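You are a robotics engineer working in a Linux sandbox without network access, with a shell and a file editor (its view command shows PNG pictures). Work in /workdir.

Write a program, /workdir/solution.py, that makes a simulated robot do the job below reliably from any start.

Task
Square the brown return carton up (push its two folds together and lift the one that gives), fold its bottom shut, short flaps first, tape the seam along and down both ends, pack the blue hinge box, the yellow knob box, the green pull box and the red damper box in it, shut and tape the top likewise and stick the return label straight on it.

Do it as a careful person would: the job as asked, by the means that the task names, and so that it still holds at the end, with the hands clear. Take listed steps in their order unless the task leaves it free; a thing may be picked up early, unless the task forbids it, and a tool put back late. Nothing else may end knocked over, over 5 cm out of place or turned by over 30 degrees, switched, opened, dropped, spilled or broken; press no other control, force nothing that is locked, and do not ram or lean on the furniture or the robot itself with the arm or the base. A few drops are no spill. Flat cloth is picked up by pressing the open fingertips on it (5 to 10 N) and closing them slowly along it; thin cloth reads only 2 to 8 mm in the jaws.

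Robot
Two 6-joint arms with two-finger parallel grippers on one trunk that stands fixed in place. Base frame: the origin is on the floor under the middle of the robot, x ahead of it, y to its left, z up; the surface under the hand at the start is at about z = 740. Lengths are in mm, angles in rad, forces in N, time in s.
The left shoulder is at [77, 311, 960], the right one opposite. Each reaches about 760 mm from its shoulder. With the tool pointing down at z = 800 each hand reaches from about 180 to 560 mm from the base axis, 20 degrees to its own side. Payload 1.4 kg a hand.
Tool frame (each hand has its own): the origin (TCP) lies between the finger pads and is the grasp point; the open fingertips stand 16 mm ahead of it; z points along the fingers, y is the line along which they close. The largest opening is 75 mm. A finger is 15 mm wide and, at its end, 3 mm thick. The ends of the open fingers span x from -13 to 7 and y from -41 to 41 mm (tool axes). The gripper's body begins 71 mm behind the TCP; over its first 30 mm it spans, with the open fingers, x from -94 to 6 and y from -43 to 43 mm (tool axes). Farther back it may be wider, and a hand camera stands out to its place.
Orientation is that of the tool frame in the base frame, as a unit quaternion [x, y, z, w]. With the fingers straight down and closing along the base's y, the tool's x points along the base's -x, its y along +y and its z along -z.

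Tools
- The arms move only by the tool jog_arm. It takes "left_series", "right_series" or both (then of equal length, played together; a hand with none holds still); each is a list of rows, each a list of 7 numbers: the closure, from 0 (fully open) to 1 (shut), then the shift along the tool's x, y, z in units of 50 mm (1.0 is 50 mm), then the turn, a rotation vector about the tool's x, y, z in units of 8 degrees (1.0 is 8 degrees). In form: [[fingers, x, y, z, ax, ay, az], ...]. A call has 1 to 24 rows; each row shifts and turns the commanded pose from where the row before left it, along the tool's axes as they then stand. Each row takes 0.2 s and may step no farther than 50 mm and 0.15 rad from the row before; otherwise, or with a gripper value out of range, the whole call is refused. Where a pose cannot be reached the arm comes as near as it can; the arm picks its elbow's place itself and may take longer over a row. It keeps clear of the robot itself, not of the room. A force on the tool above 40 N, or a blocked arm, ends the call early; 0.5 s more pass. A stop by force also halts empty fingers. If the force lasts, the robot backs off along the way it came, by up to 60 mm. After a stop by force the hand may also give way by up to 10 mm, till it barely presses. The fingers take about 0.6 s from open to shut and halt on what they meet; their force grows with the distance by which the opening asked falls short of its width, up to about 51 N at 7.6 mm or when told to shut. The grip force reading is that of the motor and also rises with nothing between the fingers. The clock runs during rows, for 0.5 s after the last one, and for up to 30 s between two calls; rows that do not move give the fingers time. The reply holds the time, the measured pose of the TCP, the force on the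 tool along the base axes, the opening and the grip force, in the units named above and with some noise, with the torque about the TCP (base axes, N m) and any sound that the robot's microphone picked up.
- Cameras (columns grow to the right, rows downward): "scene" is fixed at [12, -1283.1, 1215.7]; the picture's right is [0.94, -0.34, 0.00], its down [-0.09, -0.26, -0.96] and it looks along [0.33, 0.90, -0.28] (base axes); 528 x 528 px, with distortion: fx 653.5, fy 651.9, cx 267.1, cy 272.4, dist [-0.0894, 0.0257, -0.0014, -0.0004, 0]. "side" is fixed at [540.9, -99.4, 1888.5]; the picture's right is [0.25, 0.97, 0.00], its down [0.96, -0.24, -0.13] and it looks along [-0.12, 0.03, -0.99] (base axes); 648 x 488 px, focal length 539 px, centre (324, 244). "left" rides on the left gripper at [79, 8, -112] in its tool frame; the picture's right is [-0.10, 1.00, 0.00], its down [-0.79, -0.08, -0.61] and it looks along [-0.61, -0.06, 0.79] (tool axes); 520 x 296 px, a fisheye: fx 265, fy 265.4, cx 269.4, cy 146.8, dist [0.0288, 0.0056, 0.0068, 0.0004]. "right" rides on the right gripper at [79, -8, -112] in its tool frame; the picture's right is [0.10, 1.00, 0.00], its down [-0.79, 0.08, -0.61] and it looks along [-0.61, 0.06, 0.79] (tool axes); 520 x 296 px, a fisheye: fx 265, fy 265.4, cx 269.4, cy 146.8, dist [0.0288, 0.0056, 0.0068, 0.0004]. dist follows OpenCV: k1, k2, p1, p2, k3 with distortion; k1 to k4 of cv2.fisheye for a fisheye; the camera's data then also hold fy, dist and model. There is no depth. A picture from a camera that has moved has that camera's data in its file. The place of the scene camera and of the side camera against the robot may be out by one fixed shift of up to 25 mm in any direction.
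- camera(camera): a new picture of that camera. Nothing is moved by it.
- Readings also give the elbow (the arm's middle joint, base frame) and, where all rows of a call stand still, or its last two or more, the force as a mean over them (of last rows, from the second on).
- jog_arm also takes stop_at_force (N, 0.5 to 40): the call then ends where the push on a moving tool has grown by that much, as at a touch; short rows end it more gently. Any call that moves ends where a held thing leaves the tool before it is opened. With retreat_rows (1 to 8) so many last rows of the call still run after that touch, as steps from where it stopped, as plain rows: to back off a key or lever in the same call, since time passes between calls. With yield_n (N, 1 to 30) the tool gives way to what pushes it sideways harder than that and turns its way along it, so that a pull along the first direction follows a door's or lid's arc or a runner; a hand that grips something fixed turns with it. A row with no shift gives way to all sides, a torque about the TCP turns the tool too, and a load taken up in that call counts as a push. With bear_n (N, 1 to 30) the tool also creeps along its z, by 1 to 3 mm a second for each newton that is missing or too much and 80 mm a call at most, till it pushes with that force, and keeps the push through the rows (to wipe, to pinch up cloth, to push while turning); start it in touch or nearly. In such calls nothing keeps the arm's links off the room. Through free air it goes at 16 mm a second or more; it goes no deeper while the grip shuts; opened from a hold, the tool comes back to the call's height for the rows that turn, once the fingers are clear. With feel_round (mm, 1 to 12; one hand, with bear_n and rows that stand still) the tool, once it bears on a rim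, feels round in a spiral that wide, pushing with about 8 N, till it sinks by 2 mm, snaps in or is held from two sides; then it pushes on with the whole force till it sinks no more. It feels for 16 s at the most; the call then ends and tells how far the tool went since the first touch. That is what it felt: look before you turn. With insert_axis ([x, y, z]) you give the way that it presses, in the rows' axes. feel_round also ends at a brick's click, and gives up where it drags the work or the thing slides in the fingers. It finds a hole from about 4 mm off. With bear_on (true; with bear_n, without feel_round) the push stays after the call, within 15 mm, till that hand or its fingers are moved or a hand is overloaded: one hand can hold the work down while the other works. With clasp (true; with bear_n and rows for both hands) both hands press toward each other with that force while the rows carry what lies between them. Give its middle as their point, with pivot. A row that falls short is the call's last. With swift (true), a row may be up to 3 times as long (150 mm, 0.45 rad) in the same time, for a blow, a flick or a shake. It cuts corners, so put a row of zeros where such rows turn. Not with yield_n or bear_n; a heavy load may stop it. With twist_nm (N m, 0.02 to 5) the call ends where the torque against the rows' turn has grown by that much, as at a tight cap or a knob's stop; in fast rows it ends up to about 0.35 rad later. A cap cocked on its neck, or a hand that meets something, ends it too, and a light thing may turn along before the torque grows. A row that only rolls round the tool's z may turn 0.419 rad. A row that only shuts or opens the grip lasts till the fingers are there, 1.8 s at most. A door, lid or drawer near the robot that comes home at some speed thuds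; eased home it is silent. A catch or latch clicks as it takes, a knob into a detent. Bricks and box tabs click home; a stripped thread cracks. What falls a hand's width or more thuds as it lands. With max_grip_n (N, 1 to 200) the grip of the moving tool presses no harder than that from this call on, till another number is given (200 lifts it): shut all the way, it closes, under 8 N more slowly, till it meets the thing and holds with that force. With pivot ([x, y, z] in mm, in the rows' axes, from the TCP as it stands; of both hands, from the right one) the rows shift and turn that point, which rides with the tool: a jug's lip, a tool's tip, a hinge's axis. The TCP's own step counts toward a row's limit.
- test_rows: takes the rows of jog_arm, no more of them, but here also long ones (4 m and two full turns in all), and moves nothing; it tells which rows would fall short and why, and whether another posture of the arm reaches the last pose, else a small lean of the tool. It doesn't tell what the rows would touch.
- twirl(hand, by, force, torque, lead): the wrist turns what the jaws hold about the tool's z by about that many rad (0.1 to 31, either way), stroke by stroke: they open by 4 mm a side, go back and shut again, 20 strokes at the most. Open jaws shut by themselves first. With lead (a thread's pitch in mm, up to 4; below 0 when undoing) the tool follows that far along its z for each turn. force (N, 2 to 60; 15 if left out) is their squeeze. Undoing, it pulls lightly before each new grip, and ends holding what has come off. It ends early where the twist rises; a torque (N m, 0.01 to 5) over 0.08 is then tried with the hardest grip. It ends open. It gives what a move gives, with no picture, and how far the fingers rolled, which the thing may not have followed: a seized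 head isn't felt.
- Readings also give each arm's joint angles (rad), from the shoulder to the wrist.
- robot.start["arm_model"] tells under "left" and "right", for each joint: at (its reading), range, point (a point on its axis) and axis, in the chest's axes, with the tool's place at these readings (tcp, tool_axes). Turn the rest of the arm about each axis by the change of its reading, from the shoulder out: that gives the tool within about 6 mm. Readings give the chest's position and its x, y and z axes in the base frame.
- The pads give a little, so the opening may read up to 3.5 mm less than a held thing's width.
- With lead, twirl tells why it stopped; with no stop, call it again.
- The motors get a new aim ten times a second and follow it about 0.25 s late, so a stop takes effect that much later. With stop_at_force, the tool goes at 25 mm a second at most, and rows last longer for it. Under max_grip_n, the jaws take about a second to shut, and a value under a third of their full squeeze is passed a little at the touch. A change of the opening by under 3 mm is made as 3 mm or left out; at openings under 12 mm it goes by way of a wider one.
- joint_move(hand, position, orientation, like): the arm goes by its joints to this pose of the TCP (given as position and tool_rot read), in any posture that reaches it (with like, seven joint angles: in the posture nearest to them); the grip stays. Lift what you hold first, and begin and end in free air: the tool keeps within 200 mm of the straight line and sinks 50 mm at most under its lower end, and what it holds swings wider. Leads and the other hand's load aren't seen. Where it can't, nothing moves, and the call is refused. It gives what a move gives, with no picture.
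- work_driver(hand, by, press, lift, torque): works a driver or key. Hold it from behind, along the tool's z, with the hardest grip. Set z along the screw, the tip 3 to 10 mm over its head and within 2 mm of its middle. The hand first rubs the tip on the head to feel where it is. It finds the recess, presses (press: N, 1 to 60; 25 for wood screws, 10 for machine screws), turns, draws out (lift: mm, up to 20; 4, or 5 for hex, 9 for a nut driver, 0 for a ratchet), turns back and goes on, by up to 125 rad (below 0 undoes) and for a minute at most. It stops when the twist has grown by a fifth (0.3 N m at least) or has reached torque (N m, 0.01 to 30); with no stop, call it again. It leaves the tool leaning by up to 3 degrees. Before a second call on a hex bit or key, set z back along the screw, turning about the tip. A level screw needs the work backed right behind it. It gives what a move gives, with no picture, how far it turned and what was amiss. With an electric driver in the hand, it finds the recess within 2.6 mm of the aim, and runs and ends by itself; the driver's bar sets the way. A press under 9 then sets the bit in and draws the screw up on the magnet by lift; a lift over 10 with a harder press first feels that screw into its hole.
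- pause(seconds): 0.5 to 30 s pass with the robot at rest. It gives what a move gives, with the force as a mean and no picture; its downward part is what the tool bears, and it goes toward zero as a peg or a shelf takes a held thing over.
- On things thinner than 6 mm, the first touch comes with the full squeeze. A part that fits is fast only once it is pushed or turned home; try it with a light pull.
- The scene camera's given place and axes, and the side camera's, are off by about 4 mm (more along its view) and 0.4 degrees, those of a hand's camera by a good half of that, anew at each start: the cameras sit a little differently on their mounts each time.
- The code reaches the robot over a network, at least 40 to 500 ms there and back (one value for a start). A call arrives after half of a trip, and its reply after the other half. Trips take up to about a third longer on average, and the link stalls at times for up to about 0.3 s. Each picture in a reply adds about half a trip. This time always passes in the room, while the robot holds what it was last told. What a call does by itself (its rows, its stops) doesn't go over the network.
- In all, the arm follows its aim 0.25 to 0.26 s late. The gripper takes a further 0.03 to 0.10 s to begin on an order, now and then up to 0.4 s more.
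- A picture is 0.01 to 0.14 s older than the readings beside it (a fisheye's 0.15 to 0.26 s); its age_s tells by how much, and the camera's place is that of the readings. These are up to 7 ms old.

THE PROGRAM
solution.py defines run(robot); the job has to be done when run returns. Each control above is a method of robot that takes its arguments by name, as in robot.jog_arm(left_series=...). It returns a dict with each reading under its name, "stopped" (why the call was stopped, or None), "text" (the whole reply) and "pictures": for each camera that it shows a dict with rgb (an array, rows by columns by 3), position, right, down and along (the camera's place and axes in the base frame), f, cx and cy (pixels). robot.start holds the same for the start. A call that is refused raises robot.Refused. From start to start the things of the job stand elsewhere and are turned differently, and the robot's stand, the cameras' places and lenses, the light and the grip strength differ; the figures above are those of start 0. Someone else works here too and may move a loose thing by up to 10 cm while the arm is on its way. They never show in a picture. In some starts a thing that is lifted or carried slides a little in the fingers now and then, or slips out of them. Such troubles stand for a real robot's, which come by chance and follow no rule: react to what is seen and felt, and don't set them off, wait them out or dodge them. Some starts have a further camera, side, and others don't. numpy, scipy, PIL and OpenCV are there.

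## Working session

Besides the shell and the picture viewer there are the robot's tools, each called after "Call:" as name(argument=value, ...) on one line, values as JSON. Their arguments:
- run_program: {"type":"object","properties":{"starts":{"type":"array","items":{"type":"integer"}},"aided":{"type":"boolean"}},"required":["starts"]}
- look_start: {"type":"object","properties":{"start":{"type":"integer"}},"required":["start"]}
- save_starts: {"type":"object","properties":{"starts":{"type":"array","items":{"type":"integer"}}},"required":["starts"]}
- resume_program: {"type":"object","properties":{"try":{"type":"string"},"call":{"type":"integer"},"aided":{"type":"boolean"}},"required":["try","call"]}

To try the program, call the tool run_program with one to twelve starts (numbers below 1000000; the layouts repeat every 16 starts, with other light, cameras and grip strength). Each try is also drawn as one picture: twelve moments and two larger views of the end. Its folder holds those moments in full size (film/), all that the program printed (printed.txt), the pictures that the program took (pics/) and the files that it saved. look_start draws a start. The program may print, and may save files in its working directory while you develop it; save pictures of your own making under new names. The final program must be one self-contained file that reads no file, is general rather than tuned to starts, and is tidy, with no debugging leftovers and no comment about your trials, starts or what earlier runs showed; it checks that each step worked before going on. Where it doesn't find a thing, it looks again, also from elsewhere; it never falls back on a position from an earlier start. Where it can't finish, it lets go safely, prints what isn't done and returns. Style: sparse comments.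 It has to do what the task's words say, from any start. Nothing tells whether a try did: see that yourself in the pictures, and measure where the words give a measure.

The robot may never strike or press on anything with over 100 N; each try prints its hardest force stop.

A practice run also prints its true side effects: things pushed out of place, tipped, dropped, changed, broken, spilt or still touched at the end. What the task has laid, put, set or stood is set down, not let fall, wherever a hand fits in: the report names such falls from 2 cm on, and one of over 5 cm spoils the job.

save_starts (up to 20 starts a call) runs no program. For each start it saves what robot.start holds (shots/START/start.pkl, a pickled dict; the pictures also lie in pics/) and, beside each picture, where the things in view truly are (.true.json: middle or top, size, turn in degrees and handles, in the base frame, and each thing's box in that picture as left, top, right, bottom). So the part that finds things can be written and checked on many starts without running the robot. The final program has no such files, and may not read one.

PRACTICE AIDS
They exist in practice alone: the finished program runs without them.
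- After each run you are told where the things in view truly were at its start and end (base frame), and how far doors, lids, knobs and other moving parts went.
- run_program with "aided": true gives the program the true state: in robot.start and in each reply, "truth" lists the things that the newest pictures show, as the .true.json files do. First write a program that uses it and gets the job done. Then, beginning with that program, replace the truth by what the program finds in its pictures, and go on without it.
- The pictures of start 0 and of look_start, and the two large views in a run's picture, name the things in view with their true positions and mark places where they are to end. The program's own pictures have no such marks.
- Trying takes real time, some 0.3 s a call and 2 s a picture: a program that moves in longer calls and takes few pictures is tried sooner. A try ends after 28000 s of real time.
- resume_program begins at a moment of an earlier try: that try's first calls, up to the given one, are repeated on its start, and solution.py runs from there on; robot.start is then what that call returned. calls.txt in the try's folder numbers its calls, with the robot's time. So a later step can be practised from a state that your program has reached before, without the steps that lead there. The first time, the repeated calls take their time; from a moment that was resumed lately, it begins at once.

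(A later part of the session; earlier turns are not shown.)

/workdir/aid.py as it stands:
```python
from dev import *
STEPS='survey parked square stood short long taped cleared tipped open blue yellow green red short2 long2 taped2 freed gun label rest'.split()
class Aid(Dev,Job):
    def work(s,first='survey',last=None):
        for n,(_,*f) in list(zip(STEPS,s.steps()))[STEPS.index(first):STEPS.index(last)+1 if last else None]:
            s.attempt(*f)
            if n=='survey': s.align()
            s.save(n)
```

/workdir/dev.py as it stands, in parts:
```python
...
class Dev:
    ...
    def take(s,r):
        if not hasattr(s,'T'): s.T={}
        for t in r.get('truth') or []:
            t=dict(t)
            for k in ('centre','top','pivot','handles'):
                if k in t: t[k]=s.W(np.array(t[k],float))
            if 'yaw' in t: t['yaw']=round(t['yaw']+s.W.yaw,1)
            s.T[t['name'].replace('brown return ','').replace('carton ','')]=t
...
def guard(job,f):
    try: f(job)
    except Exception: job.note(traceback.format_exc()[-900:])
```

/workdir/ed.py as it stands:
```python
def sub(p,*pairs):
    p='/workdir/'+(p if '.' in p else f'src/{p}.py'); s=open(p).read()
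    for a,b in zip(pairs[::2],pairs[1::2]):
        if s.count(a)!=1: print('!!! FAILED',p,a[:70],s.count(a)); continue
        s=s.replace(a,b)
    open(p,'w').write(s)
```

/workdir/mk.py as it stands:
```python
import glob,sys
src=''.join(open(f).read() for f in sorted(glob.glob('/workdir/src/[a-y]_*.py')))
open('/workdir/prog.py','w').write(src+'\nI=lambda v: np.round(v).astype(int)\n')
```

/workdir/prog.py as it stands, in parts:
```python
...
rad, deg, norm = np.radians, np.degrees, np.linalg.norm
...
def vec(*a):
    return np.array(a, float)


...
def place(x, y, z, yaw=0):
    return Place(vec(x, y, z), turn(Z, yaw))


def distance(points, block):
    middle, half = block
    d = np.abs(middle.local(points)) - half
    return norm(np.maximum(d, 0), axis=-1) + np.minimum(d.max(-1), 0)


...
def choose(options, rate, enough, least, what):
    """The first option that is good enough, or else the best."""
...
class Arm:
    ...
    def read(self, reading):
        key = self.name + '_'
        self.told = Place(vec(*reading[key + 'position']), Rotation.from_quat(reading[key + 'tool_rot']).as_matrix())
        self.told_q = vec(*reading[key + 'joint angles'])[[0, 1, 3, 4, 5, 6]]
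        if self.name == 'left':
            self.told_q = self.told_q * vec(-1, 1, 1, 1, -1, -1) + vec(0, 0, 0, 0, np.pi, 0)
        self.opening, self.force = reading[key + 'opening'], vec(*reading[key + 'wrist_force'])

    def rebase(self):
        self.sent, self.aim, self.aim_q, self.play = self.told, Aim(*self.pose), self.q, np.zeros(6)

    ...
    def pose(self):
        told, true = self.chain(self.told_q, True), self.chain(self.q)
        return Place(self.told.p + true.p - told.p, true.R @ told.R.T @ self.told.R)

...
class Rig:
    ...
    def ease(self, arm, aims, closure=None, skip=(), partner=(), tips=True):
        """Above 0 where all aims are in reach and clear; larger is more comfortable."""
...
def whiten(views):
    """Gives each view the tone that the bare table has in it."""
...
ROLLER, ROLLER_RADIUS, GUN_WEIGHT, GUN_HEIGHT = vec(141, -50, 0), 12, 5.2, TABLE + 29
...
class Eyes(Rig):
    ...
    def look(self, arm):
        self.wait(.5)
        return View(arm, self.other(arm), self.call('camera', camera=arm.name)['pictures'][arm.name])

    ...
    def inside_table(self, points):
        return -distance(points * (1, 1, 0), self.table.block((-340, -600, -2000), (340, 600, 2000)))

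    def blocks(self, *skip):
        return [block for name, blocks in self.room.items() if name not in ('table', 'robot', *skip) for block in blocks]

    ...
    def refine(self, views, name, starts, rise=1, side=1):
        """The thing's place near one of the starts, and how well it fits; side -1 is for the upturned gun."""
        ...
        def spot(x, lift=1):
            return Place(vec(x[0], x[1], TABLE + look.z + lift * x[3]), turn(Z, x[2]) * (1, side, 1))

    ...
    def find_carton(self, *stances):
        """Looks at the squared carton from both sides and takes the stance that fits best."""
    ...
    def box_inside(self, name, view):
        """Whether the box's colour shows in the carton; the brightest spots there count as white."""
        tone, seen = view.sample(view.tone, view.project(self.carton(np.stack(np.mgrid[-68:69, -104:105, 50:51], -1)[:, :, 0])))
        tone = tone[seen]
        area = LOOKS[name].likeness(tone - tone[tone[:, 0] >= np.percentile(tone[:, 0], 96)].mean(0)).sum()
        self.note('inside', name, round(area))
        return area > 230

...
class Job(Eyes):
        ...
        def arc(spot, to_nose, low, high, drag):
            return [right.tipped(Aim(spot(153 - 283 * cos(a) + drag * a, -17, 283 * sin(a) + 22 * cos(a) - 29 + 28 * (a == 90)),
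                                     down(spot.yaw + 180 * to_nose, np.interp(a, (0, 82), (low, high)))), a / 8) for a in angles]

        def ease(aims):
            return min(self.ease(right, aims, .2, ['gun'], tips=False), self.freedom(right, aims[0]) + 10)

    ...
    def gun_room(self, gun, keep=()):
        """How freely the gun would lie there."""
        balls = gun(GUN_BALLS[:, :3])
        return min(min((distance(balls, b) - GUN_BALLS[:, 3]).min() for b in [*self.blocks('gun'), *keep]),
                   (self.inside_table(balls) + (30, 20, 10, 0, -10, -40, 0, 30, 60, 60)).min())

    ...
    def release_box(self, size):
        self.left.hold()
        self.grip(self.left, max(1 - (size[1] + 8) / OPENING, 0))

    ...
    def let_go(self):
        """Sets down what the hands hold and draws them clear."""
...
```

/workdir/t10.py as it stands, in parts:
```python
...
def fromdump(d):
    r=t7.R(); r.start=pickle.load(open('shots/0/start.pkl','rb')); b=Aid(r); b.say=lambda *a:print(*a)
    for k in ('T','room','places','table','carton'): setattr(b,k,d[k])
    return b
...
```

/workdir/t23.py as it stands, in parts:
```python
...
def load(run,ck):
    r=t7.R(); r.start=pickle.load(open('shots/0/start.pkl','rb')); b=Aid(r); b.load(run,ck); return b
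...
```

```bash
cd /workdir && for c in green blue red yellow; do echo $c $(grep -h "inside $c" runs/10[47]*/log.txt | awk '{print $NF}' | sort -n); done; ls runs/110_start68 runs/110_start68/pics | head -30; cat sheet.py
```

```text
green 282 299 362 399 428 429 451 464 472 474 479 484 504 513 521 529 541 590 604 606 660 749
blue 505 510 516 566 592 603 611 618 620 636 659 669 671 691 704 724 729 745 764 770 808 903
red 367 393 402 405 418 439 465 471 479 491 524 526 534 534 559 559 582 590 615 640 651
yellow 1102 1214 1219 1262 1263 1264 1280 1306 1313 1323 1327 1335 1350 1350 1356 1358 1364 1367 1388 1391 1401 1452
runs/110_start68:
calls.txt
ck_blue.pkl
ck_green.pkl
ck_red.pkl
ck_short2.pkl
ck_yellow.pkl
film
film.png
log.txt
pics
printed.txt
shot_0663_scene.pkl
shot_0669_scene.pkl
shot_0721_scene.pkl
shot_0727_scene.pkl
shot_0779_scene.pkl
shot_0785_scene.pkl
shot_0837_scene.pkl
shot_0843_scene.pkl
shot_0898_scene.pkl
shot_0902_scene.pkl
solution.py
views_0644_blue.pkl
views_0647_blue_hover.pkl
views_0688_rim.pkl
views_0702_yellow.pkl
views_0705_yellow_hover.pkl
views_0746_rim.pkl
views_0760_green.pkl
import sys,glob,cv2,pickle,numpy as np
# sheet.py run cols scale [pattern...]
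import os; os.path.exists("/workdir/v/a.png") and os.remove("/workdir/v/a.png")
run=sorted(glob.glob('/workdir/runs/'+sys.argv[1].replace('L','')+'*'))[-1]; cols=int(sys.argv[2]); sc=float(sys.argv[3])
fs=[]
for p in sys.argv[4:] or ['']:
    fs+=sorted(glob.glob(f'{run}/film/{p[1:]}*.png')) if p.startswith('f') else sorted(glob.glob(f'{run}/shot_*{p}*.pkl'))
ims=[]
for f in fs:
    im=cv2.imread(f) if f.endswith('png') else pickle.load(open(f,'rb'))['rgb'][:,:,::-1].copy()
    im=cv2.resize(im,None,fx=sc,fy=sc,interpolation=cv2.INTER_CUBIC if sc>1 else cv2.INTER_AREA)
    cv2.putText(im,f.split('/')[-1].replace('shot_','')[:-4],(3,15),0,.5,(0,255,0),2); ims.append(im)
rows=[]
for i in range(0,len(ims),cols):
    r=ims[i:i+cols]; H=max(x.shape[0] for x in r)
    rows.append(np.hstack([np.pad(x,((0,H-x.shape[0]),(0,0),(0,0))) for x in r]))
W=max(r.shape[1] for r in rows)
cv2.imwrite('/workdir/v/a.png',np.vstack([np.pad(r,((0,0),(0,W-r.shape[1]),(0,0))) for r in rows]))
```

```bash
cd /workdir && grep -h "inside" runs/107_start68/log.txt; ls runs/110_start68/pics | sed -n '1,3p;' ; grep -n "camera" runs/110_start68/calls.txt | sed -n '1,3p'; ls runs/110_start68/pics | grep png | tr '\n' ' ' | cut -c1-1500
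```

```text
[667 1126s] inside green 513
[725 1208s] inside blue 611
[782 1290s] inside red 640
[836 1369s] inside yellow 1358
691_left.json
691_left.png
694_left.json
5:5 9.5 s camera
8:8 12.7 s camera
11:11 16.0 s camera
691_left.png 694_left.png 697_left.png 700_left.png 704_left.png 720_scene.png 724_left.png 726_scene.png 729_left.png 732_left.png 735_left.png 739_right.png 742_right.png 745_right.png 750_left.png 753_left.png 756_left.png 759_left.png 762_left.png 779_scene.png 783_left.png 785_scene.png 788_left.png 791_left.png 794_left.png 798_right.png 801_right.png 804_right.png 809_left.png 812_left.png 815_left.png 818_left.png 821_left.png 838_scene.png 842_left.png 844_scene.png 847_left.png 850_left.png 853_left.png 857_right.png 860_right.png 863_right.png 868_left.png 871_left.png 874_left.png 877_left.png 880_left.png 897_scene.png 901_left.png 903_scene.png 906_left.png 909_left.png 912_left.png 916_right.png 919_right.png 922_right.png 936_left.png 939_left.png 942_left.png 946_right.png 949_right.png 953_right.png 959_scene.png 963_scene.png 967_left.png 970_left.png 973_left.png 977_right.png 980_right.png 983_right.png 
```

```bash
cd /workdir && python3 - <<'E'
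import cv2,numpy as np
p='runs/110_start68/pics/'
ims=[cv2.resize(cv2.imread(p+f'{n}_left.png'),None,fx=1.25,fy=1.25) for n in (724,783,842,901)]
cv2.imwrite('v/a.png',np.vstack([np.hstack(ims[:2]),np.hstack(ims[2:])]))
E
```

```text
(no output)
```

View /workdir/v/a.png

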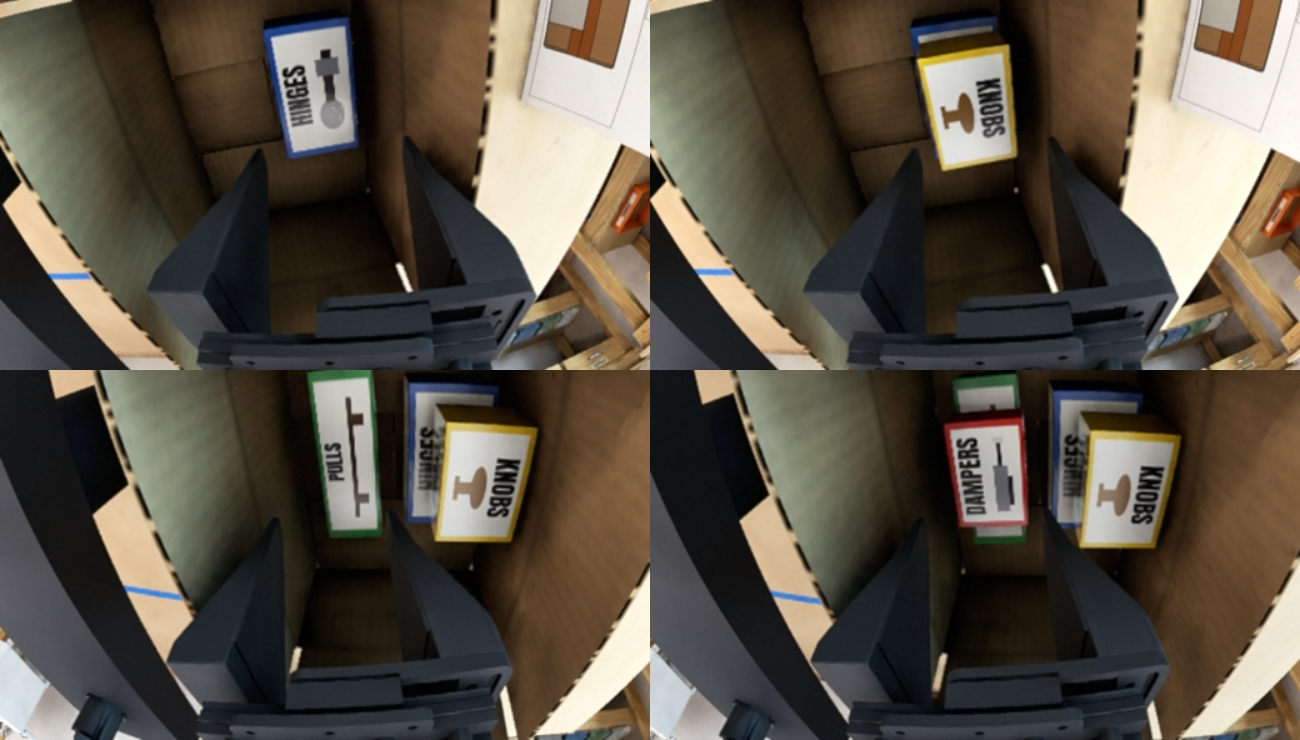

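```bash
cd /workdir && python3 - <<'E'
from ed import sub
sub('j_pack',"""        self.release_box(size)
        self.packed |= {name}
""","""        set_down = abs(left.opening - size[1]) < 12
        self.release_box(size)
        self.packed |= {name}
""","inside = self.box_inside(name, self.look(left))","inside = set_down or self.box_inside(name, self.look(left))")
E
python3 mk.py; cat > solution.py <<'E'
import sys; sys.path.insert(0,'/workdir')
from aid import *
def main(b):
    b.load('107_start62','long'); b.take(b.robot.start)
    for a in b.arms: a.read(b.robot.start); a.rebase(); a.adrift=True
    b.left.closure=.5; del b.room['gun']
    b.let_go(); b.find_carton(b.stance); b.work('taped','taped')
def run(robot): guard(Aid(robot),main)
E
./lg 107_start62 long x | head -30
```

```text
== 107_start62
327 tape spot [437 -85 740] 6.000000000000001 33 39
327 off [3.9 -7.3 0.6]
339 found gun [350 -405 -80] err [2 0 1] q79
343 found gun hover [349 -402 -80] err [0 3 1] q85
347 gun r [324 -353 762] miss [-1 0 0] [0 0 0] F [0 0 0] o 22
353 hub 13139 0.02
356 flattened l [432 -78 913] miss [9 -4 8] [-2 -2 0] F [0 1 19] o 37
357 carton [365 -100 866] yaw -84 tilt 90 | bb 90 bt 2 fb 90 lb 93 lw 90 rb 93 rw 90 | red tape gun [458 -312 1088] -81.7 91
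363 heard: thud
364 carton [365 -100 866] yaw -84 tilt 90 | bb 90 bt 2 fb 90 lb 93 lw 90 rb 93 rw 90
365 stopped in row 1 (right hand): the held thing left the tool; the commanded pose is now the measured one
365 TROUBLE stopped in row 1 (right hand): the held thing left the tool; the commanded pose is now the measured one ['<lambda>', 'tape', 'first_leg', 
399 shell [444 -93 6 0 55 93 53 93] err [2 2 -1 1 2 0 0 0] q61
399 AGAIN stopped in row 1 (right hand): the held thing left the tool; the commanded pose is now the measured one
399 tape spot [437 -85 740] 6.000000000000001 33 41
399 off [6.4 -9.1 -0.3]
411 found gun [338 -500 120] err [-58 78 -17] q12
426 found gun [343 -563 5] err [-53 15 -132] q22
455 found gun [352 -568 15] err [-44 10 -122] q32
455 TROUBLE the gun is not to be seen ['<lambda>', 'tape', 'start_tape', 'handle', 'raise_gun', 'take_gun']
480 shell [444 -92 6 1 56 91 53 91] err [2 2 0 2 3 -2 0 -2] q61
480 AGAIN the gun is not to be seen
480 tape spot [437 -85 740] 6.000000000000001 33 41
480 off [6.2 -8.1 -0. ]
492 found gun [364 -503 115] err [-32 75 -22] q14
507 found gun [384 -502 102] err [-13 76 -36] q18
537 found gun [448 -570 -42] err [52 7 -179] q18
537 TROUBLE the gun is not to be seen ['<lambda>', 'tape', 'start_tape', 'handle', 'raise_gun', 'take_gun']
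562 shell [445 -93 6 0 56 94 55 93] err [3 2 0 0 3 0 2 0] q64
```

Call:
resume_program(try="107_start62", call=365, aided=true)

```text
start 62: the program ran to its end; ended at 1483 s after 477 calls; force stops 1, the hardest at 40 N; side effects: none; picture: runs/111_start62/film.png
truly, at the start (base frame, mm): brown return carton middle [460.0, 101.0, 742.0], turned -102.0 degrees; blue hinge box middle [371.0, 365.0, 759.0], turned -2.0 degrees; brown return carton inside top [416.0, 110.0, 818.0], turned -102.0 degrees; yellow knob box middle [491.0, 294.0, 759.0], turned 118.0 degrees; green pull box middle [617.0, 329.0, 755.0], turned -30.0 degrees; red damper box middle [679.0, 219.0, 754.0], turned 100.0 degrees; return label middle [680.0, -436.0, 815.0], turned -89.0 degrees; brown return carton back bottom flap middle [342.0, -27.0, 751.0], turned to 0.0 degrees (shut 90.0, open 0.0); brown return carton right bottom flap middle [339.0, -62.0, 744.0], turned to -0.0 degrees (shut 90.0, open 0.0); brown return carton back wall middle [429.0, -45.0, 751.0], turned to 178.0 degrees (shut 90.0, open 0.0); brown return carton front bottom flap middle [373.0, 120.0, 742.0], turned to 0.0 degrees (shut 90.0, open 0.0); brown return carton left bottom flap middle [384.0, 153.0, 748.0], turned to 0.0 degrees (shut 90.0, open 0.0); brown return carton back top flap middle [516.0, -64.0, 751.0], turned to 0.0 degrees (shut 90.0, open 0.0); brown return carton left wall middle [467.0, 136.0, 748.0], turned to 2.0 degrees (shut 90.0, open 0.0); brown return carton front top flap middle [547.0, 83.0, 742.0], turned to 0.0 degrees (shut 90.0, open 0.0); red tape gun middle [517.0, -265.0, 769.0], turned 4.0 degrees
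truly, at the end (base frame, mm): brown return carton middle [379.0, -103.0, 866.0], turned -84.0 degrees; blue hinge box middle [371.0, 365.0, 759.0], turned -2.0 degrees; brown return carton inside top [456.0, -94.0, 911.0], turned -84.0 degrees; yellow knob box middle [491.0, 294.0, 759.0], turned 118.0 degrees; green pull box middle [617.0, 329.0, 755.0], turned -30.0 degrees; red damper box middle [679.0, 219.0, 754.0], turned 100.0 degrees; return label middle [683.0, -436.0, 830.0], turned -89.0 degrees; brown return carton front bottom flap middle [417.0, -98.0, 917.0], turned to 90.5 degrees (shut 90.0, open 0.0); brown return carton left bottom flap middle [448.0, -22.0, 911.0], turned to 93.4 degrees (shut 90.0, open 0.0); brown return carton back bottom flap middle [494.0, -92.0, 917.0], turned to 90.5 degrees (shut 90.0, open 0.0); brown return carton left wall middle [444.0, 16.0, 866.0], turned to 89.4 degrees (shut 90.0, open 0.0); brown return carton front top flap middle [379.0, -103.0, 778.0], turned to -1.1 degrees (shut 90.0, open 0.0); brown return carton back wall middle [532.0, -88.0, 866.0], turned to 90.6 degrees (shut 90.0, open 0.0); brown return carton left top flap middle [444.0, 16.0, 782.0], turned to -0.0 degrees (shut 90.0, open 0.0); brown return carton back top flap middle [531.0, -88.0, 778.0], turned to 1.8 degrees (shut 90.0, open 0.0); red tape gun middle [358.0, -400.0, 769.0], turned -80.0 degrees
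truly, parts that move: brown return carton back bottom flap turns from 90 (shut) to 0 (open) degrees: 0 at the start, -9.1 to 90.6 on the way, 90.5 at the end; brown return carton right bottom flap turns from 90 (shut) to 0 (open) degrees: -0 at the start, -0 to 152.5 on the way, 93.3 at the end; brown return carton back wall turns from 90 (shut) to 0 (open) degrees: 178 at the start, 47.4 to 178 on the way, 90.6 at the end; brown return carton front bottom flap turns from 90 (shut) to 0 (open) degrees: 0 at the start, -0.9 to 90.6 on the way, 90.5 at the end; brown return carton left bottom flap turns from 90 (shut) to 0 (open) degrees: 0 at the start, 0 to 153.6 on the way, 93.4 at the end; brown return carton back top flap turns from 90 (shut) to 0 (open) degrees: 0 at the start, -1.5 to 3.9 on the way, 1.8 at the end; brown return carton left wall turns from 90 (shut) to 0 (open) degrees: 2 at the start, 2 to 132.6 on the way, 89.4 at the end; brown return carton front top flap turns from 90 (shut) to 0 (open) degrees: 0 at the start, -1.7 to 5.6 on the way, -1.1 at the end
```

```bash
cd /workdir; ./lg 111 - x | head -70
```

```text
== 111_start62
354 shell [444 -94 6 -1 56 93 54 93] err [2 0 0 0 2 0 0 0] q63
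354 tape spot [437 -85 740] 6.000000000000001 33 42
354 off [6.4 -10. 0.2]
366 found gun [401 -578 136] err [4 0 -1] q35
381 found gun [400 -578 137] err [3 0 -1] q50
381 overturn (True, 30, 0, -0.3) [340 -400 769] -90.00000000000001 0
386 gun r [480 -679 757] miss [2 -1 5] [0 0 0] F [2 -1 1] o 22
389 up r [298 -503 1050] miss [-1 0 1] [0 0 0] F [0 -1 -3] o 22
390 carton [366 -102 866] yaw -84 tilt 90 | bb 53 bt 2 fb 54 lb 93 lw 89 rb 93 rw 89 | red tape gun [289 -476 905] 134.3 106
391 across r [323 -584 1053] miss [0 4 -2] [1 0 0] F [2 -1 -2] o 22
392 carton [366 -102 866] yaw -84 tilt 90 | bb 53 bt 2 fb 54 lb 93 lw 89 rb 93 rw 89 | red tape gun [359 -605 911] -9.7 89
395 stopped in row 19 (right hand): the held thing left the tool; the commanded pose is now the measured one
395 MISS stopped in row 19 (right hand): the held thing left the tool; the commanded pose is now the measured one
410 found gun [427 -399 -23] err [9 17 -2] q39
425 found gun [427 -400 -22] err [9 15 -1] q56
428 found gun hover [420 -404 -22] err [2 12 0] q43
432 gun r [381 -399 778] miss [-22 8 -16] [2 5 0] F [0 1 16] o 52
432 MISS the gun was missed
446 found gun [432 -404 -24] err [6 10 -4] q45
449 found gun hover [427 -401 -21] err [2 13 0] q39
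449 MISS the gun has moved
463 found gun [434 -390 -20] err [8 23 1] q42
466 found gun hover [428 -401 -21] err [2 13 0] q38
466 MISS the gun has moved
480 found gun [431 -405 -25] err [6 9 -5] q46
483 found gun hover [428 -401 -20] err [2 13 0] q40
483 MISS the gun has moved
497 found gun [435 -391 -17] err [9 22 4] q43
500 found gun hover [428 -402 -20] err [2 12 0] q44
500 MISS the gun has moved
502 TROUBLE the gun cannot be kept in the hand ['<lambda>', 'tape', 'start_tape', 'handle']
528 shell [444 -92 6 1 56 94 54 93] err [2 2 0 2 3 0 0 0] q58
528 AGAIN the gun cannot be kept in the hand
528 tape spot [437 -85 740] 6.000000000000001 33 41
528 off [6.4 -7.7 -0.1]
540 found gun [433 -403 -25] err [7 11 -4] q47
543 found gun hover [427 -401 -21] err [2 13 0] q37
543 MISS the gun has moved
557 found gun [436 -390 -15] err [10 24 6] q41
560 found gun hover [426 -402 -20] err [1 11 0] q54
560 MISS the gun has moved
574 found gun [429 -413 -11] err [3 0 10] q41
574 overturn (False, -10, 20, -1.5) [400 -400 769] 119.99999999999999 0
577 gun r [303 -370 762] miss [1 -2 0] [0 0 0] F [0 0 2] o 36
577 MISS the gun was missed
591 found gun [432 -400 -4] err [3 5 12] q44
591 overturn (False, -10, 20, -0.3) [400 -400 769] 119.99999999999999 0
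596 gun r [307 -375 763] miss [-3 0 -1] [0 0 0] F [0 0 0] o 37
596 MISS the gun was missed
610 found gun [435 -381 -8] err [3 14 0] q42
613 found gun hover [431 -384 -9] err [-2 11 0] q52
617 stopped in row 1 (right hand): the force on the tool passed its limit at 40 N (the readings are from after the stop); the commanded pose is now th
617 at r [-15 34 107 33 89 -7] p [393 -392 788] told [401 -396 785] sent [357 -393 744] F [0 1 1] o 47
618 carton [366 -102 866] yaw -84 tilt 90 | bb 53 bt 2 fb 54 lb 93 lw 89 rb 93 rw 89
618 TROUBLE stopped in row 1 (right hand): the force on the tool passed its limit at 40 N (the readings are from after the stop); the commanded pose i
645 shell [445 -94 6 -1 56 93 55 93] err [3 1 0 0 3 0 1 1] q59
645 AGAIN stopped in row 1 (right hand): the force on the tool passed its limit at 40 N (the readings are from after the stop); the commanded pose is 
645 tape spot [437 -85 740] 6.000000000000001 33 42
645 off [7. -9.6 -0. ]
657 found gun [473 -355 2] err [0 2 1] q82
660 found gun hover [473 -358 2] err [1 -1 0] q78
664 gun r [408 -373 762] miss [0 -1 0] [0 0 -1] F [0 0 4] o 22
685 found gun [354 -410 -80] err [1 1 0] q87
688 found gun hover [355 -408 -80] err [1 3 0] q86
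690 gun r [326 -359 762] miss [1 1 0] [0 0 0] F [-1 0 2] o 22
696 hub 12464 0.01
699 flattened l [435 -78 913] miss [9 -6 8] [-2 -2 0] F [-1 1 19] o 37
700 carton [366 -102 866] yaw -84 tilt 90 | bb 91 bt 2 fb 90 lb 93 lw 89 rb 94 rw 89 | red tape gun [461 -313 1085] -82.7 90
707 roller [0 -130 -58] [-128 -58 80 -90 0] [-2.1 -0.3 2.4] [0. 0. 0.]
```

```bash
cd /workdir && ls runs/111_start62/*.pkl | head -30 | xargs -n1 basename | tr '\n' ' '; python3 - <<'E'
import pickle,glob,cv2,numpy as np
d='/workdir/runs/111_start62/'
ims=[cv2.resize(pickle.load(open(f,'rb'))['rgb'][:,:,::-1],(420,420)) for f in sorted(glob.glob(d+'shot_*'))[:3]]
import sys; sys.path.insert(0,'/workdir')
from dev import *
V=pickle.load(open(d+'views_0410_gun.pkl','rb')); print(V['T']['red tape gun']); print(list(V['views'][0].__dict__))
V2=pickle.load(open(d+'views_0381_gun.pkl','rb')); print(V2['T']['red tape gun'])
row=[cv2.resize(v.rgb[:,:,::-1],(420,239)) for v in V['views'][:3]]
cv2.imwrite('/workdir/v/a.png',np.vstack([np.hstack(ims),np.hstack(row)]))
E
```

```text
ck_taped.pkl shot_0390_scene.pkl shot_0392_scene.pkl shot_0618_scene.pkl shot_0700_scene.pkl shot_0709_scene.pkl shot_0757_scene.pkl shot_0772_scene.pkl views_0354_rim.pkl views_0366_gun.pkl views_0381_gun.pkl views_0410_gun.pkl views_0425_gun.pkl views_0428_gun_hover.pkl views_0446_gun.pkl views_0449_gun_hover.pkl views_0463_gun.pkl views_0466_gun_hover.pkl views_0480_gun.pkl views_0483_gun_hover.pkl views_0497_gun.pkl views_0500_gun_hover.pkl views_0528_rim.pkl views_0540_gun.pkl views_0543_gun_hover.pkl views_0557_gun.pkl views_0560_gun_hover.pkl views_0574_gun.pkl views_0591_gun.pkl views_0610_gun.pkl {'name': 'red tape gun', 'centre': array([ 417.6, -415.6,  785. ]), 'size': [307.0, 125.0, 58.0], 'yaw': np.float64(-21.7), 'tilt':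 93, 'foot_top_z': [703.0, 867.0], 'handles': array([[ 334.4, -382. ,  757. ]])}
['arm', 'rgb', 'cast', 'focal', 'centre', 'fisheye', 'mount', 'q', 'slack', 'eye', 'free', 'past_arms']
{'name': 'red tape gun', 'centre': array([ 396.4, -577.7,  766. ]), 'size': [307.0, 125.0, 58.0], 'yaw': np.float64(137.3), 'tilt': 174, 'foot_top_z': [721.0, 812.0], 'handles': array([[ 452.9, -653.4,  757. ]])}
```

View /workdir/v/a.png

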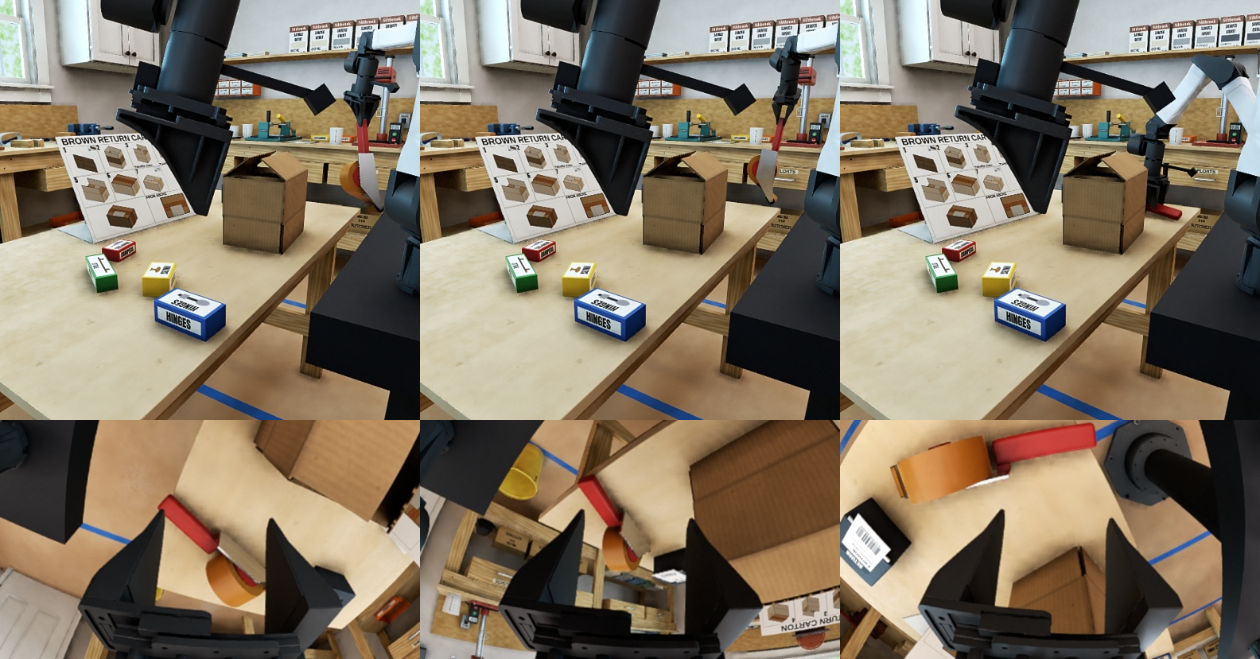

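```bash
cd /workdir && python3 - <<'E'
from ed import sub
sub('i_tape',"""if self.gun_room(spot) > 15
                 and all(distance""","""if self.gun_room(spot) > 15
                 and self.inside_table(spot(200, -30, 0)) > 50 and all(distance""")
E
python3 mk.py; cat t28.py; timeout 500 python3 t28.py 2>&1 | tail -30
```

```text
from mock import *
import copy
rng=np.random.default_rng(1)
for lay in (14,3,5,8,1,10):
    m0=Mock(lay); m0.verbose=0; m0.work('parked','long'); m0.rest(m0.left); print(lay,'park',I(m0.gun_park.p),m0.gun_park.yaw,'feeder',I(m0.places['feeder'].p))
    k=0
    while k<7:
        p=rng.uniform((330,-580,0),(560,-300,360)); side=1 if k%3==2 else -1
        g=Place(vec(*p[:2],GUN_HEIGHT),turn(Z,p[2])*(1,side,1))
        if m0.gun_room(g)<0: continue
        k+=1; m=copy.deepcopy(m0); m.verbose=1; m.enter('gun',g); t=time.time(); r='ok'
        try: m.take_gun(TAPING)
        except Trouble as e: r=e
        print(' ',I(p),side,r,round(time.time()-t,1))
  [ 536 -504  355] 1 ok 0.9
  [ 528 -322  337] -1 no room or reach to turn the gun over 0.8
8 park [ 320 -400  769] -80.0 feeder [ 501 -449  740]
  [ 416 -547  189] -1 no room or reach to lift the gun 0.1
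  [ 361 -445  129] -1 ok 0.8
  [ 346 -406  271] 1 ok 0.1
  [ 483 -321   16] -1 ok 1.4
  [ 434 -321   26] -1 ok 1.5
  [ 332 -458  102] 1 ok 0.0
  [ 360 -392  236] -1 ok 0.8
1 park [ 360 -400  769] -80.0 feeder [ 597 -381  740]
  [ 376 -399   96] -1 ok 0.9
  [ 438 -387  122] -1 ok 0.8
  [ 399 -449  226] 1 ok 0.0
  [ 359 -307  296] -1 no room or reach to turn the gun over 0.6
   lay:1621 travel right ends in carton -4 ball 34
  [ 421 -369  231] -1 ok 0.9
  [ 459 -390  115] 1 no room or reach to take the gun 0.0
   lay:1621 travel right starts in carton -18 ball 34
  [ 419 -333  120] -1 ok 0.8
10 park [ 290 -420  769] -80.0 feeder [ 476 -486  740]
  [ 558 -332  360] -1 ok 0.9
   lay:1621 travel right ends in carton -25 ball 36
  [ 382 -304  326] -1 ok 0.9
  [ 421 -328    6] 1 ok 0.2
  [ 400 -369   58] -1 ok 1.1
   lay:1621 travel right ends in carton -31 ball 36
  [ 386 -331   28] -1 ok 0.9
  [ 403 -305  139] 1 ok 0.0
  [ 512 -312  333] -1 ok 1.1
```

```bash
cd /workdir && python3 - <<'E'
from ed import sub
sub('i_tape',"""        spots = [spot for spot in sorted(spots, key=lambda spot: norm(spot.p - self.gun_park.p)) if self.gun_room(spot) > 15
                 and self.inside_table(spot(200, -30, 0)) > 50 and all(distance(spot(240, -17, 50), block) > 60 for block in self.blocks('gun') + self.room['robot'])]
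""","""        nose, blocks = vec((180, -17, 50), (240, -17, 50)), self.blocks('gun') + self.room['robot']
        spots = [spot for spot in sorted(spots, key=lambda spot: norm(spot.p - self.gun_park.p)) if self.gun_room(spot) > 15
                 and self.inside_table(spot(nose[0])) > 60 and min(distance(spot(nose), block).min() for block in blocks) > 55]
""")
E
python3 mk.py; timeout 500 python3 t28.py 2>&1 | grep -v "park" | sed 's/.*\] *//; s/ [0-9.]*$//' | sort | uniq -c; cat > solution.py <<'E'
import sys; sys.path.insert(0,'/workdir')
from aid import *
def main(b): b.load('107_start71','parked'); b.take(b.robot.start); b.work('square','stood')
def run(robot): guard(Aid(robot),main)
E
```

```text
      1    lay:1622 travel right ends in carton -19 ball
      1    lay:1622 travel right ends in carton -38 ball
      1    lay:1622 travel right ends in carton -4 ball
      1    lay:1622 travel right ends in carton -43 ball
      1    lay:1622 travel right ends in carton -59 ball
      1    lay:1622 travel right ends in carton -65 ball
      1    lay:1622 travel right ends in carton -9 ball
      1    lay:1622 travel right starts in carton -11 ball
      1    lay:1622 travel right starts in carton -18 ball
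      1    seize_gun:1589 r/feeder -4
      4 -1 no room or reach to lift the gun
      8 -1 no room or reach to turn the gun over
     18 -1 ok
      1 1 no room or reach to take the gun
     11 1 ok
```

Call:
resume_program(try="107_start71", call=140, aided=true)

```text
start 71: the program ran to its end; ended at 511 s after 116 calls; force stops 0; side effects: none; picture: runs/112_start71/film.png
truly, at the start (base frame, mm): brown return carton middle [379.0, 83.0, 742.0], turned -79.0 degrees; blue hinge box middle [249.0, 327.0, 759.0], turned -96.0 degrees; brown return carton inside top [335.0, 74.0, 818.0], turned -79.0 degrees; yellow knob box middle [352.0, 354.0, 759.0], turned -150.0 degrees; green pull box middle [617.0, 332.0, 755.0], turned 133.0 degrees; red damper box middle [488.0, 337.0, 754.0], turned -85.0 degrees; return label middle [504.0, -416.0, 815.0], turned -109.0 degrees; brown return carton back bottom flap middle [320.0, -81.0, 751.0], turned to 0.0 degrees (shut 90.0, open 0.0); brown return carton front bottom flap middle [291.0, 66.0, 742.0], turned to 0.0 degrees (shut 90.0, open 0.0); brown return carton left bottom flap middle [288.0, 101.0, 748.0], turned to 0.0 degrees (shut 90.0, open 0.0); brown return carton back wall middle [408.0, -64.0, 751.0], turned to 178.0 degrees (shut 90.0, open 0.0); brown return carton left wall middle [372.0, 117.0, 748.0], turned to 2.0 degrees (shut 90.0, open 0.0); brown return carton back top flap middle [495.0, -47.0, 751.0], turned to 0.0 degrees (shut 90.0, open 0.0); brown return carton front top flap middle [466.0, 100.0, 742.0], turned to 0.0 degrees (shut 90.0, open 0.0); brown return carton left top flap middle [455.0, 134.0, 748.0], turned to 0.0 degrees (shut 90.0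, open 0.0); red tape gun middle [501.0, -260.0, 769.0], turned 6.0 degrees
truly, at the end (base frame, mm): brown return carton middle [367.0, -86.0, 866.0], turned -85.0 degrees; blue hinge box middle [249.0, 327.0, 759.0], turned -96.0 degrees; brown return carton inside top [444.0, -80.0, 911.0], turned -85.0 degrees; yellow knob box middle [352.0, 354.0, 759.0], turned -150.0 degrees; green pull box middle [617.0, 332.0, 755.0], turned 133.0 degrees; red damper box middle [488.0, 337.0, 754.0], turned -85.0 degrees; return label middle [504.0, -416.0, 815.0], turned -109.0 degrees; brown return carton right bottom flap middle [453.0, -194.0, 951.0], turned to 1.5 degrees (shut 90.0, open 0.0); brown return carton front bottom flap middle [367.0, -86.0, 955.0], turned to 0.4 degrees (shut 90.0, open 0.0); brown return carton right wall middle [453.0, -195.0, 866.0], turned to 87.2 degrees (shut 90.0, open 0.0); brown return carton back bottom flap middle [520.0, -80.0, 955.0], turned to 0.9 degrees (shut 90.0, open 0.0); brown return carton right top flap middle [453.0, -195.0, 782.0], turned to -0.0 degrees (shut 90.0, open 0.0); brown return carton back wall middle [521.0, -80.0, 866.0], turned to 92.8 degrees (shut 90.0, open 0.0); brown return carton left bottom flap middle [435.0, 28.0, 951.0], turned to -0.1 degrees (shut 90.0, open 0.0); red tape gun middle [336.0, -406.0, 769.0], turned -80.0 degrees; brown return carton front top flap middle [368.0, -86.0, 778.0], turned to 1.4 degrees (shut 90.0, open 0.0)
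truly, parts that move: brown return carton back bottom flap turns from 90 (shut) to 0 (open) degrees: 0 at the start, -10.1 to 0.9 on the way, 0.9 at the end; brown return carton front bottom flap turns from 90 (shut) to 0 (open) degrees: 0 at the start, -1 to 0.4 on the way, 0.4 at the end; brown return carton left bottom flap turns from 90 (shut) to 0 (open) degrees: 0 at the start, -0.1 to 0 on the way, -0.1 at the end; brown return carton back wall turns from 90 (shut) to 0 (open) degrees: 178 at the start, 47.7 to 178 on the way, 92.8 at the end; brown return carton left wall turns from 90 (shut) to 0 (open) degrees: 2 at the start, 2 to 132.3 on the way, 87.2 at the end; brown return carton back top flap turns from 90 (shut) to 0 (open) degrees: 0 at the start, 0 to 0 on the way, 0 at the end; brown return carton front top flap turns from 90 (shut) to 0 (open) degrees: 0 at the start, 0 to 1.4 on the way, 1.4 at the end; brown return carton left top flap turns from 90 (shut) to 0 (open) degrees: 0 at the start, 0 to 0 on the way, 0 at the end
```

```bash
cd /workdir; ./lg 112 - x | head -70
```

```text
== 112_start71
154 found carton [365 80 -78] err [0 -4 0] q59
159 drag [380 7 -78] [455 10 -90] -150 0 0
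159 dragged l [465 159 748] miss [-10 1 1] [1 2 0] F [-3 -1 3] o 0
159 dragged r [461 -140 751] miss [-6 0 -2] [-1 2 0] F [-5 -1 5] o 0
174 found carton [467 84 -92] err [2 -3 0] q51
180 found carton hover [467 78 -92] err [2 -9 0] q74
187 pin free 5.51115255618015
188 ledge 2.7886029996107027
194 floor 0.6559676443132503 2.0189914352305323
194 under r [360 -164 743] miss [-2 2 -1] [0 0 0] F [0 -2 0] o 75
195 pin 4 0.0
196 pin 24 0.0
197 pin 44 0.0
198 pin 64 0.0
199 pin 84 0.0
200 pin 104 0.0
202 pin 110 0.1
203 pin 130 0.1
204 carton [472 87 742] yaw -94 tilt 0 | fb -1 lw 132 rb 4 rw 132
227 shell [481 86 -3 -2 2 1 -5 1] err [1 1 0 0 2 1 -5 1] q64
228 CHECKPOINT square
231 pinched r [382 70 912] miss [1 2 -5] [0 1 0] F [0 -1 0] o 3
255 shell [432 -80 5 -2 3 2 1 3] err [2 1 0 1 2 2 1 1] q70
256 CHECKPOINT stood
```

```bash
cd /workdir && python3 - <<'E'
from ed import sub
sub('i_tape',"""        spots = [place(x, y, GUN_HEIGHT, yaw) for x, y, yaw in product(range(310, 640, 30), range(-550, -200, 30), range(0, 360, 15))]
        nose, blocks = vec((180, -17, 50), (240, -17, 50)), self.blocks('gun') + self.room['robot']
        spots = [spot for spot in sorted(spots, key=lambda spot: norm(spot.p - self.gun_park.p)) if self.gun_room(spot) > 15
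                 and self.inside_table(spot(nose[0])) > 60 and min(distance(spot(nose), block).min() for block in blocks) > 55]
        spot, low = choose(product(spots, (0, 20)), lambda option: ease(arc(option[0], not to_nose, option[1], lean, .3)),
                           15, -5, 'to turn the gun over')
""","""        below, blocks = -up[-1].R[2], self.blocks('gun') + self.room['robot']

        def rate(option):
            aims = arc(option[0], not to_nose, option[1], lean, .3)
            nose = aims[-1].point + aims[-1].R @ below * 250
            return min(ease(aims), self.inside_table(nose) - 25, *[distance(nose, block) - 45 for block in blocks])

        spots = [place(x, y, GUN_HEIGHT, yaw) for x, y, yaw in product(range(280, 640, 30), range(-550, -200, 30), range(0, 360, 15))]
        spots = [spot for spot in sorted(spots, key=lambda spot: norm(spot.p - self.gun_park.p)) if self.gun_room(spot) > 10]
        spot, low = choose(product(spots, (0, 20)), rate, 15, -10, 'to turn the gun over')
""","""        below = -right.pose.R[2]
""","")
E
python3 mk.py; timeout 550 python3 t28.py 2>&1 | grep -v "park" | sed 's/.*\] *//; s/ [0-9.]*$//' | sort | uniq -c; ./lg 107_start71 parked square | head -12
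```

```text
      1    lay:1626 travel right ends in carton -10 ball
      1    lay:1626 travel right ends in carton -11 ball
      1    lay:1626 travel right ends in carton -3 ball
      1    lay:1626 travel right ends in carton -38 ball
      1    lay:1626 travel right ends in carton -53 ball
      1    lay:1626 travel right ends in carton -56 ball
      2    lay:1626 travel right ends in carton -9 ball
      1    lay:1626 travel right starts in carton -11 ball
      1    lay:1626 travel right starts in carton -14 ball
      1    lay:1626 travel right starts in carton -19 ball
      1    lay:1626 travel right starts in carton -24 ball
      1    seize_gun:1589 r/feeder -4
      4 -1 no room or reach to lift the gun
      5 -1 no room or reach to turn the gun over
     21 -1 ok
      1 1 no room or reach to take the gun
     11 1 ok
== 107_start71
154 found carton [365 80 -78] err [0 -5 0] q60
159 drag [380 7 -78] [455 10 -90] -150 0 0
159 dragged l [464 159 748] miss [-9 1 1] [0 3 0] F [-5 1 3] o 0
159 dragged r [463 -140 751] miss [-8 0 -2] [-1 2 0] F [-5 -1 5] o 0
174 found carton [467 -61 91] err [1 -148 -177] q40
179 drag [466 14 -269] [441 17 -224] 150 0 0
179 dragged l [322 120 746] miss [11 2 3] [1 -2 -1] F [2 0 3] o 0
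179 dragged r [554 -79 753] miss [-6 -8 -4] [-2 2 -1] F [-4 -3 4] o 0
194 found carton [386 69 -45] err [2 0 0] q51
199 drag [440 16 -45] [455 20 -89] -150 0 0
199 dragged l [471 166 751] miss [-20 4 -2] [1 5 1] F [-3 0 3] o 0
```

```bash
cd /workdir && cat t10.py | head -30; cat > t30.py <<'E'
from t10 import *
for f in sorted(glob.glob('runs/10[47]*/views_*_carton.pkl')):
    d=pickle.load(open(f,'rb')); j=fromdump(d); V=d['views']; whiten(V); t=d['T']['carton']
    p=place(*t['centre'][:2],0,t['yaw']); fl=p(150,0,0)
    a=j.refine(V,'carton',[(*p.p[:2],p.yaw)])[1]; b=j.refine(V,'carton',[(*fl[:2],p.yaw+180)])[1]
    print(f.split('/')[1][4:],f.split('_')[-2],round(t['yaw']),f'{a*100:.0f}/{b*100:.0f}',end=' | ')
E
timeout 550 python3 t30.py
```

```text
from t8 import *
import sv
def views(run,pat,i=-1):
    d=pickle.load(open(sorted(glob.glob(f'/workdir/runs/{run}*/views_*{pat}.pkl'))[i],'rb')); return d
def fromdump(d):
    r=t7.R(); r.start=pickle.load(open('shots/0/start.pkl','rb')); b=Aid(r); b.say=lambda *a:print(*a)
    for k in ('T','room','places','table','carton'): setattr(b,k,d[k])
    return b
if __name__=='__main__':
    d=views('080_start24','survey'); b=fromdump(d); V=d['views']; print(b.T['label feeder']['centre'],b.T['label feeder']['yaw'],b.table.p,b.table.yaw, b.inside_table(b.T['label feeder']['centre']))
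    for v in V: v.hide(b.blocks('feeder'))
    L=LOOKS['feeder']; m=mosaic(V,L.level,L.likeness)
    for v in V: v.hide([])
    rgb=np.dstack([mosaic(V,70,lambda t,i=i:np.exp((t@np.linalg.inv(TONES))[...,i])*150) for i in range(3)])
    sv.grid([rgb[::-1,::-1],(m*200+40*(b.inside_table(GRID)>-20))[::-1,::-1]],2,1.3)
start48 0156 -14 59/47 | start48 0250 -43 63/56 | start48 0270 -90 70/54 | start49 0155 -93 60/43 | start49 0175 -90 59/48 | start50 0156 -81 50/49 | start50 0176 -91 55/45 | start50 0300 -108 46/53 | start50 0332 -40 14/15 | start50 0390 -12 20/18 | start50 0409 -12 36/37 | start50 0441 -18 38/41 | start50 0499 -19 27/19 | start50 0519 -30 17/16 | start50 0551 -30 35/34 | start50 0608 -20 32/27 | start51 0156 -90 55/41 | start51 0176 -92 60/53 | start52 0158 -94 53/44 | start52 0178 -92 55/54 | start53 0157 -88 64/55 | start54 0157 -86 54/47 | start54 0177 -92 56/45 | start55 0202 -79 55/44 | start55 0222 -93 61/52 | start56 0157 -95 43/42 | start56 0177 -90 59/50 | start57 0157 -1 55/48 | start57 0177 -26 67/51 | start57 0197 -37 61/53 | start57 0218 -62 63/50 | start57 0239 -94 66/51 | start58 0156 -95 59/53 | start58 0176 -98 63/49 | start59 0156 -87 52/52 | start59 0176 -92 65/55 | start60 0156 -94 47/44 | start60 0176 -91 54/54 | start61 0155 -94 48/46 | start61 0175 -92 52/52 | start62 0155 -102 51/48 | start63 0156 -90 61/48 | start63 0176 -91 59/49 | start64 0154 -14 50/42 | start64 0248 -31 55/51 | start64 0268 -79 66/55 | start65 0157 -93 61/53 | start65 0177 -90 51/47 | start66 0155 -81 59/49 | start66 0175 -92 47/44 | start67 0156 -90 55/50 | start67 0177 -90 67/55 | start68 0155 -94 55/50 | start68 0175 -92 57/48 | start69 0156 -88 58/55 | start70 0155 -86 50/47 | start70 0175 -92 67/53 | start71 0154 -79 60/47 | start71 0174 -92 33/56 | start71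 0194 -45 62/55 | start71 0214 -91 62/53 | start71 0340 -109 30/31 | start71 0372 -109 35/30 | start71 0390 -109 25/23 | start71 0422 -109 35/30 | start71 0479 -109 35/32 | start71 0498 -117 32/32 | start71 0530 -117 32/31 | start71 0587 -117 40/32 | start71 0606 -94 38/39 | start71 0638 -94 51/47 | start71 0660 -94 42/39 | 
```

```bash
cd /workdir && cat > t30.py <<'E'
from t10 import *
for f in sorted(glob.glob('runs/10[47]*/views_*_survey.pkl')):
    d=pickle.load(open(f,'rb')); j=fromdump(d); V=d['views']; whiten(V); p=d['places']['carton']; fl=p(150,0,0)
    a=j.refine(V,'carton',[(*p.p[:2],p.yaw)])[1]; b=j.refine(V,'carton',[(*fl[:2],p.yaw+180)])[1]
    print(f.split('/')[1][9:],round(p.yaw),f'{a*100:.0f}/{b*100:.0f}',end=' | ')
E
timeout 550 python3 t30.py; echo; sed -n '/^def fit/,/^def mosaic/p;/^def spotted/,$p' src/d_sight.py
```

```text
48 -14 60/52 | 49 -93 52/43 | 50 -81 53/43 | 51 -90 57/41 | 52 -94 49/38 | 53 -89 59/45 | 54 -86 50/46 | 55 -79 56/51 | 56 -95 52/45 | 57 -2 57/50 | 58 -96 56/46 | 59 -87 52/44 | 60 -94 52/34 | 61 -95 47/39 | 62 -102 54/43 | 63 -90 62/49 | 64 -15 56/49 | 65 -92 59/56 | 66 -81 57/48 | 67 -90 59/52 | 68 -94 50/43 | 69 -89 59/44 | 70 -86 58/49 | 71 -79 54/49 | 
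def fit(views, shape, starts, spread, contrast, **options):
    """The x near one of the starts that lays shape(x) on the views' edges, and the share of its outline that shows."""
    spread = vec(*spread)
    grid = vec(*product(*[np.linspace(-s, s, n) for s, n in zip(spread, (13, 13, 9))]))
    grid = np.pad(grid, ((0, 0), (0, len(spread) - 3)))

    def rough(start):
        scores = Edges(views, shape, start, contrast, np.arange(-50., 51), **options).scores(grid, 5)
        return scores.max(), start + grid[scores.argmax()]

    def fine(x):
        mean = x
        for widths in ((5, 5, 4, 4, 3, 3), (3, 2.5, 2, 2, 2, 2), (2, 1.5, 1.5, 1.5, 1.5, 1.5)):
            edges = Edges(views, shape, x, contrast, np.arange(-12, 12.1, .5), **options)
            x = x + edges.draw(0 * x, x - mean, spread, widths)
        edges = Edges(views, shape, x, contrast, vec(-1, 0, 1), **options)
        return np.average(edges.strength.max(1), weights=edges.weight * edges.outer), x

    best = sorted((rough(vec(*start)) for start in starts), key=lambda found: -found[0])[:3]
    return max((fine(x) for _, x in best), key=lambda found: found[0])[::-1]


GRID = np.stack(np.mgrid[60:1100:4, -860:860:4, :1], -1)[:, :, 0].astype(float)


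def mosaic(views, z, likeness):
def spotted(chart, plates, yaws):
    """The likeliest places of the shape on a map: for each, x, y and yaw at all yaws, the best first, and a score."""
    size, scores = int(norm(plates[..., :2], axis=-1).max() / 3) + 14, []
    for yaw in yaws:
        stamp = np.zeros((2 * size + 1,) * 2, np.float32)
        for corners in CORNERS @ place(0, 0, 0, yaw)(plates):
            cv2.fillConvexPoly(stamp, (corners[:, 1::-1] / 4 + size).round().astype(np.int32), 1)
        scores.append(cv2.filter2D(chart, -1, stamp - cv2.GaussianBlur(stamp, (0, 0), 4), borderType=cv2.BORDER_CONSTANT))
    scores, points = np.reshape(scores, (len(yaws), -1)), GRID.reshape(-1, 3)[:, :2]
    while True:
        near = norm(points - points[scores.max(0).argmax()], axis=1) < 60
        starts = np.c_[points[near][scores[:, near].argmax(1)], yaws]
        yield starts[np.argsort(-scores[:, near].max(1))], max(scores.max(), 1e-6)
        scores[:, near] = -np.inf
```

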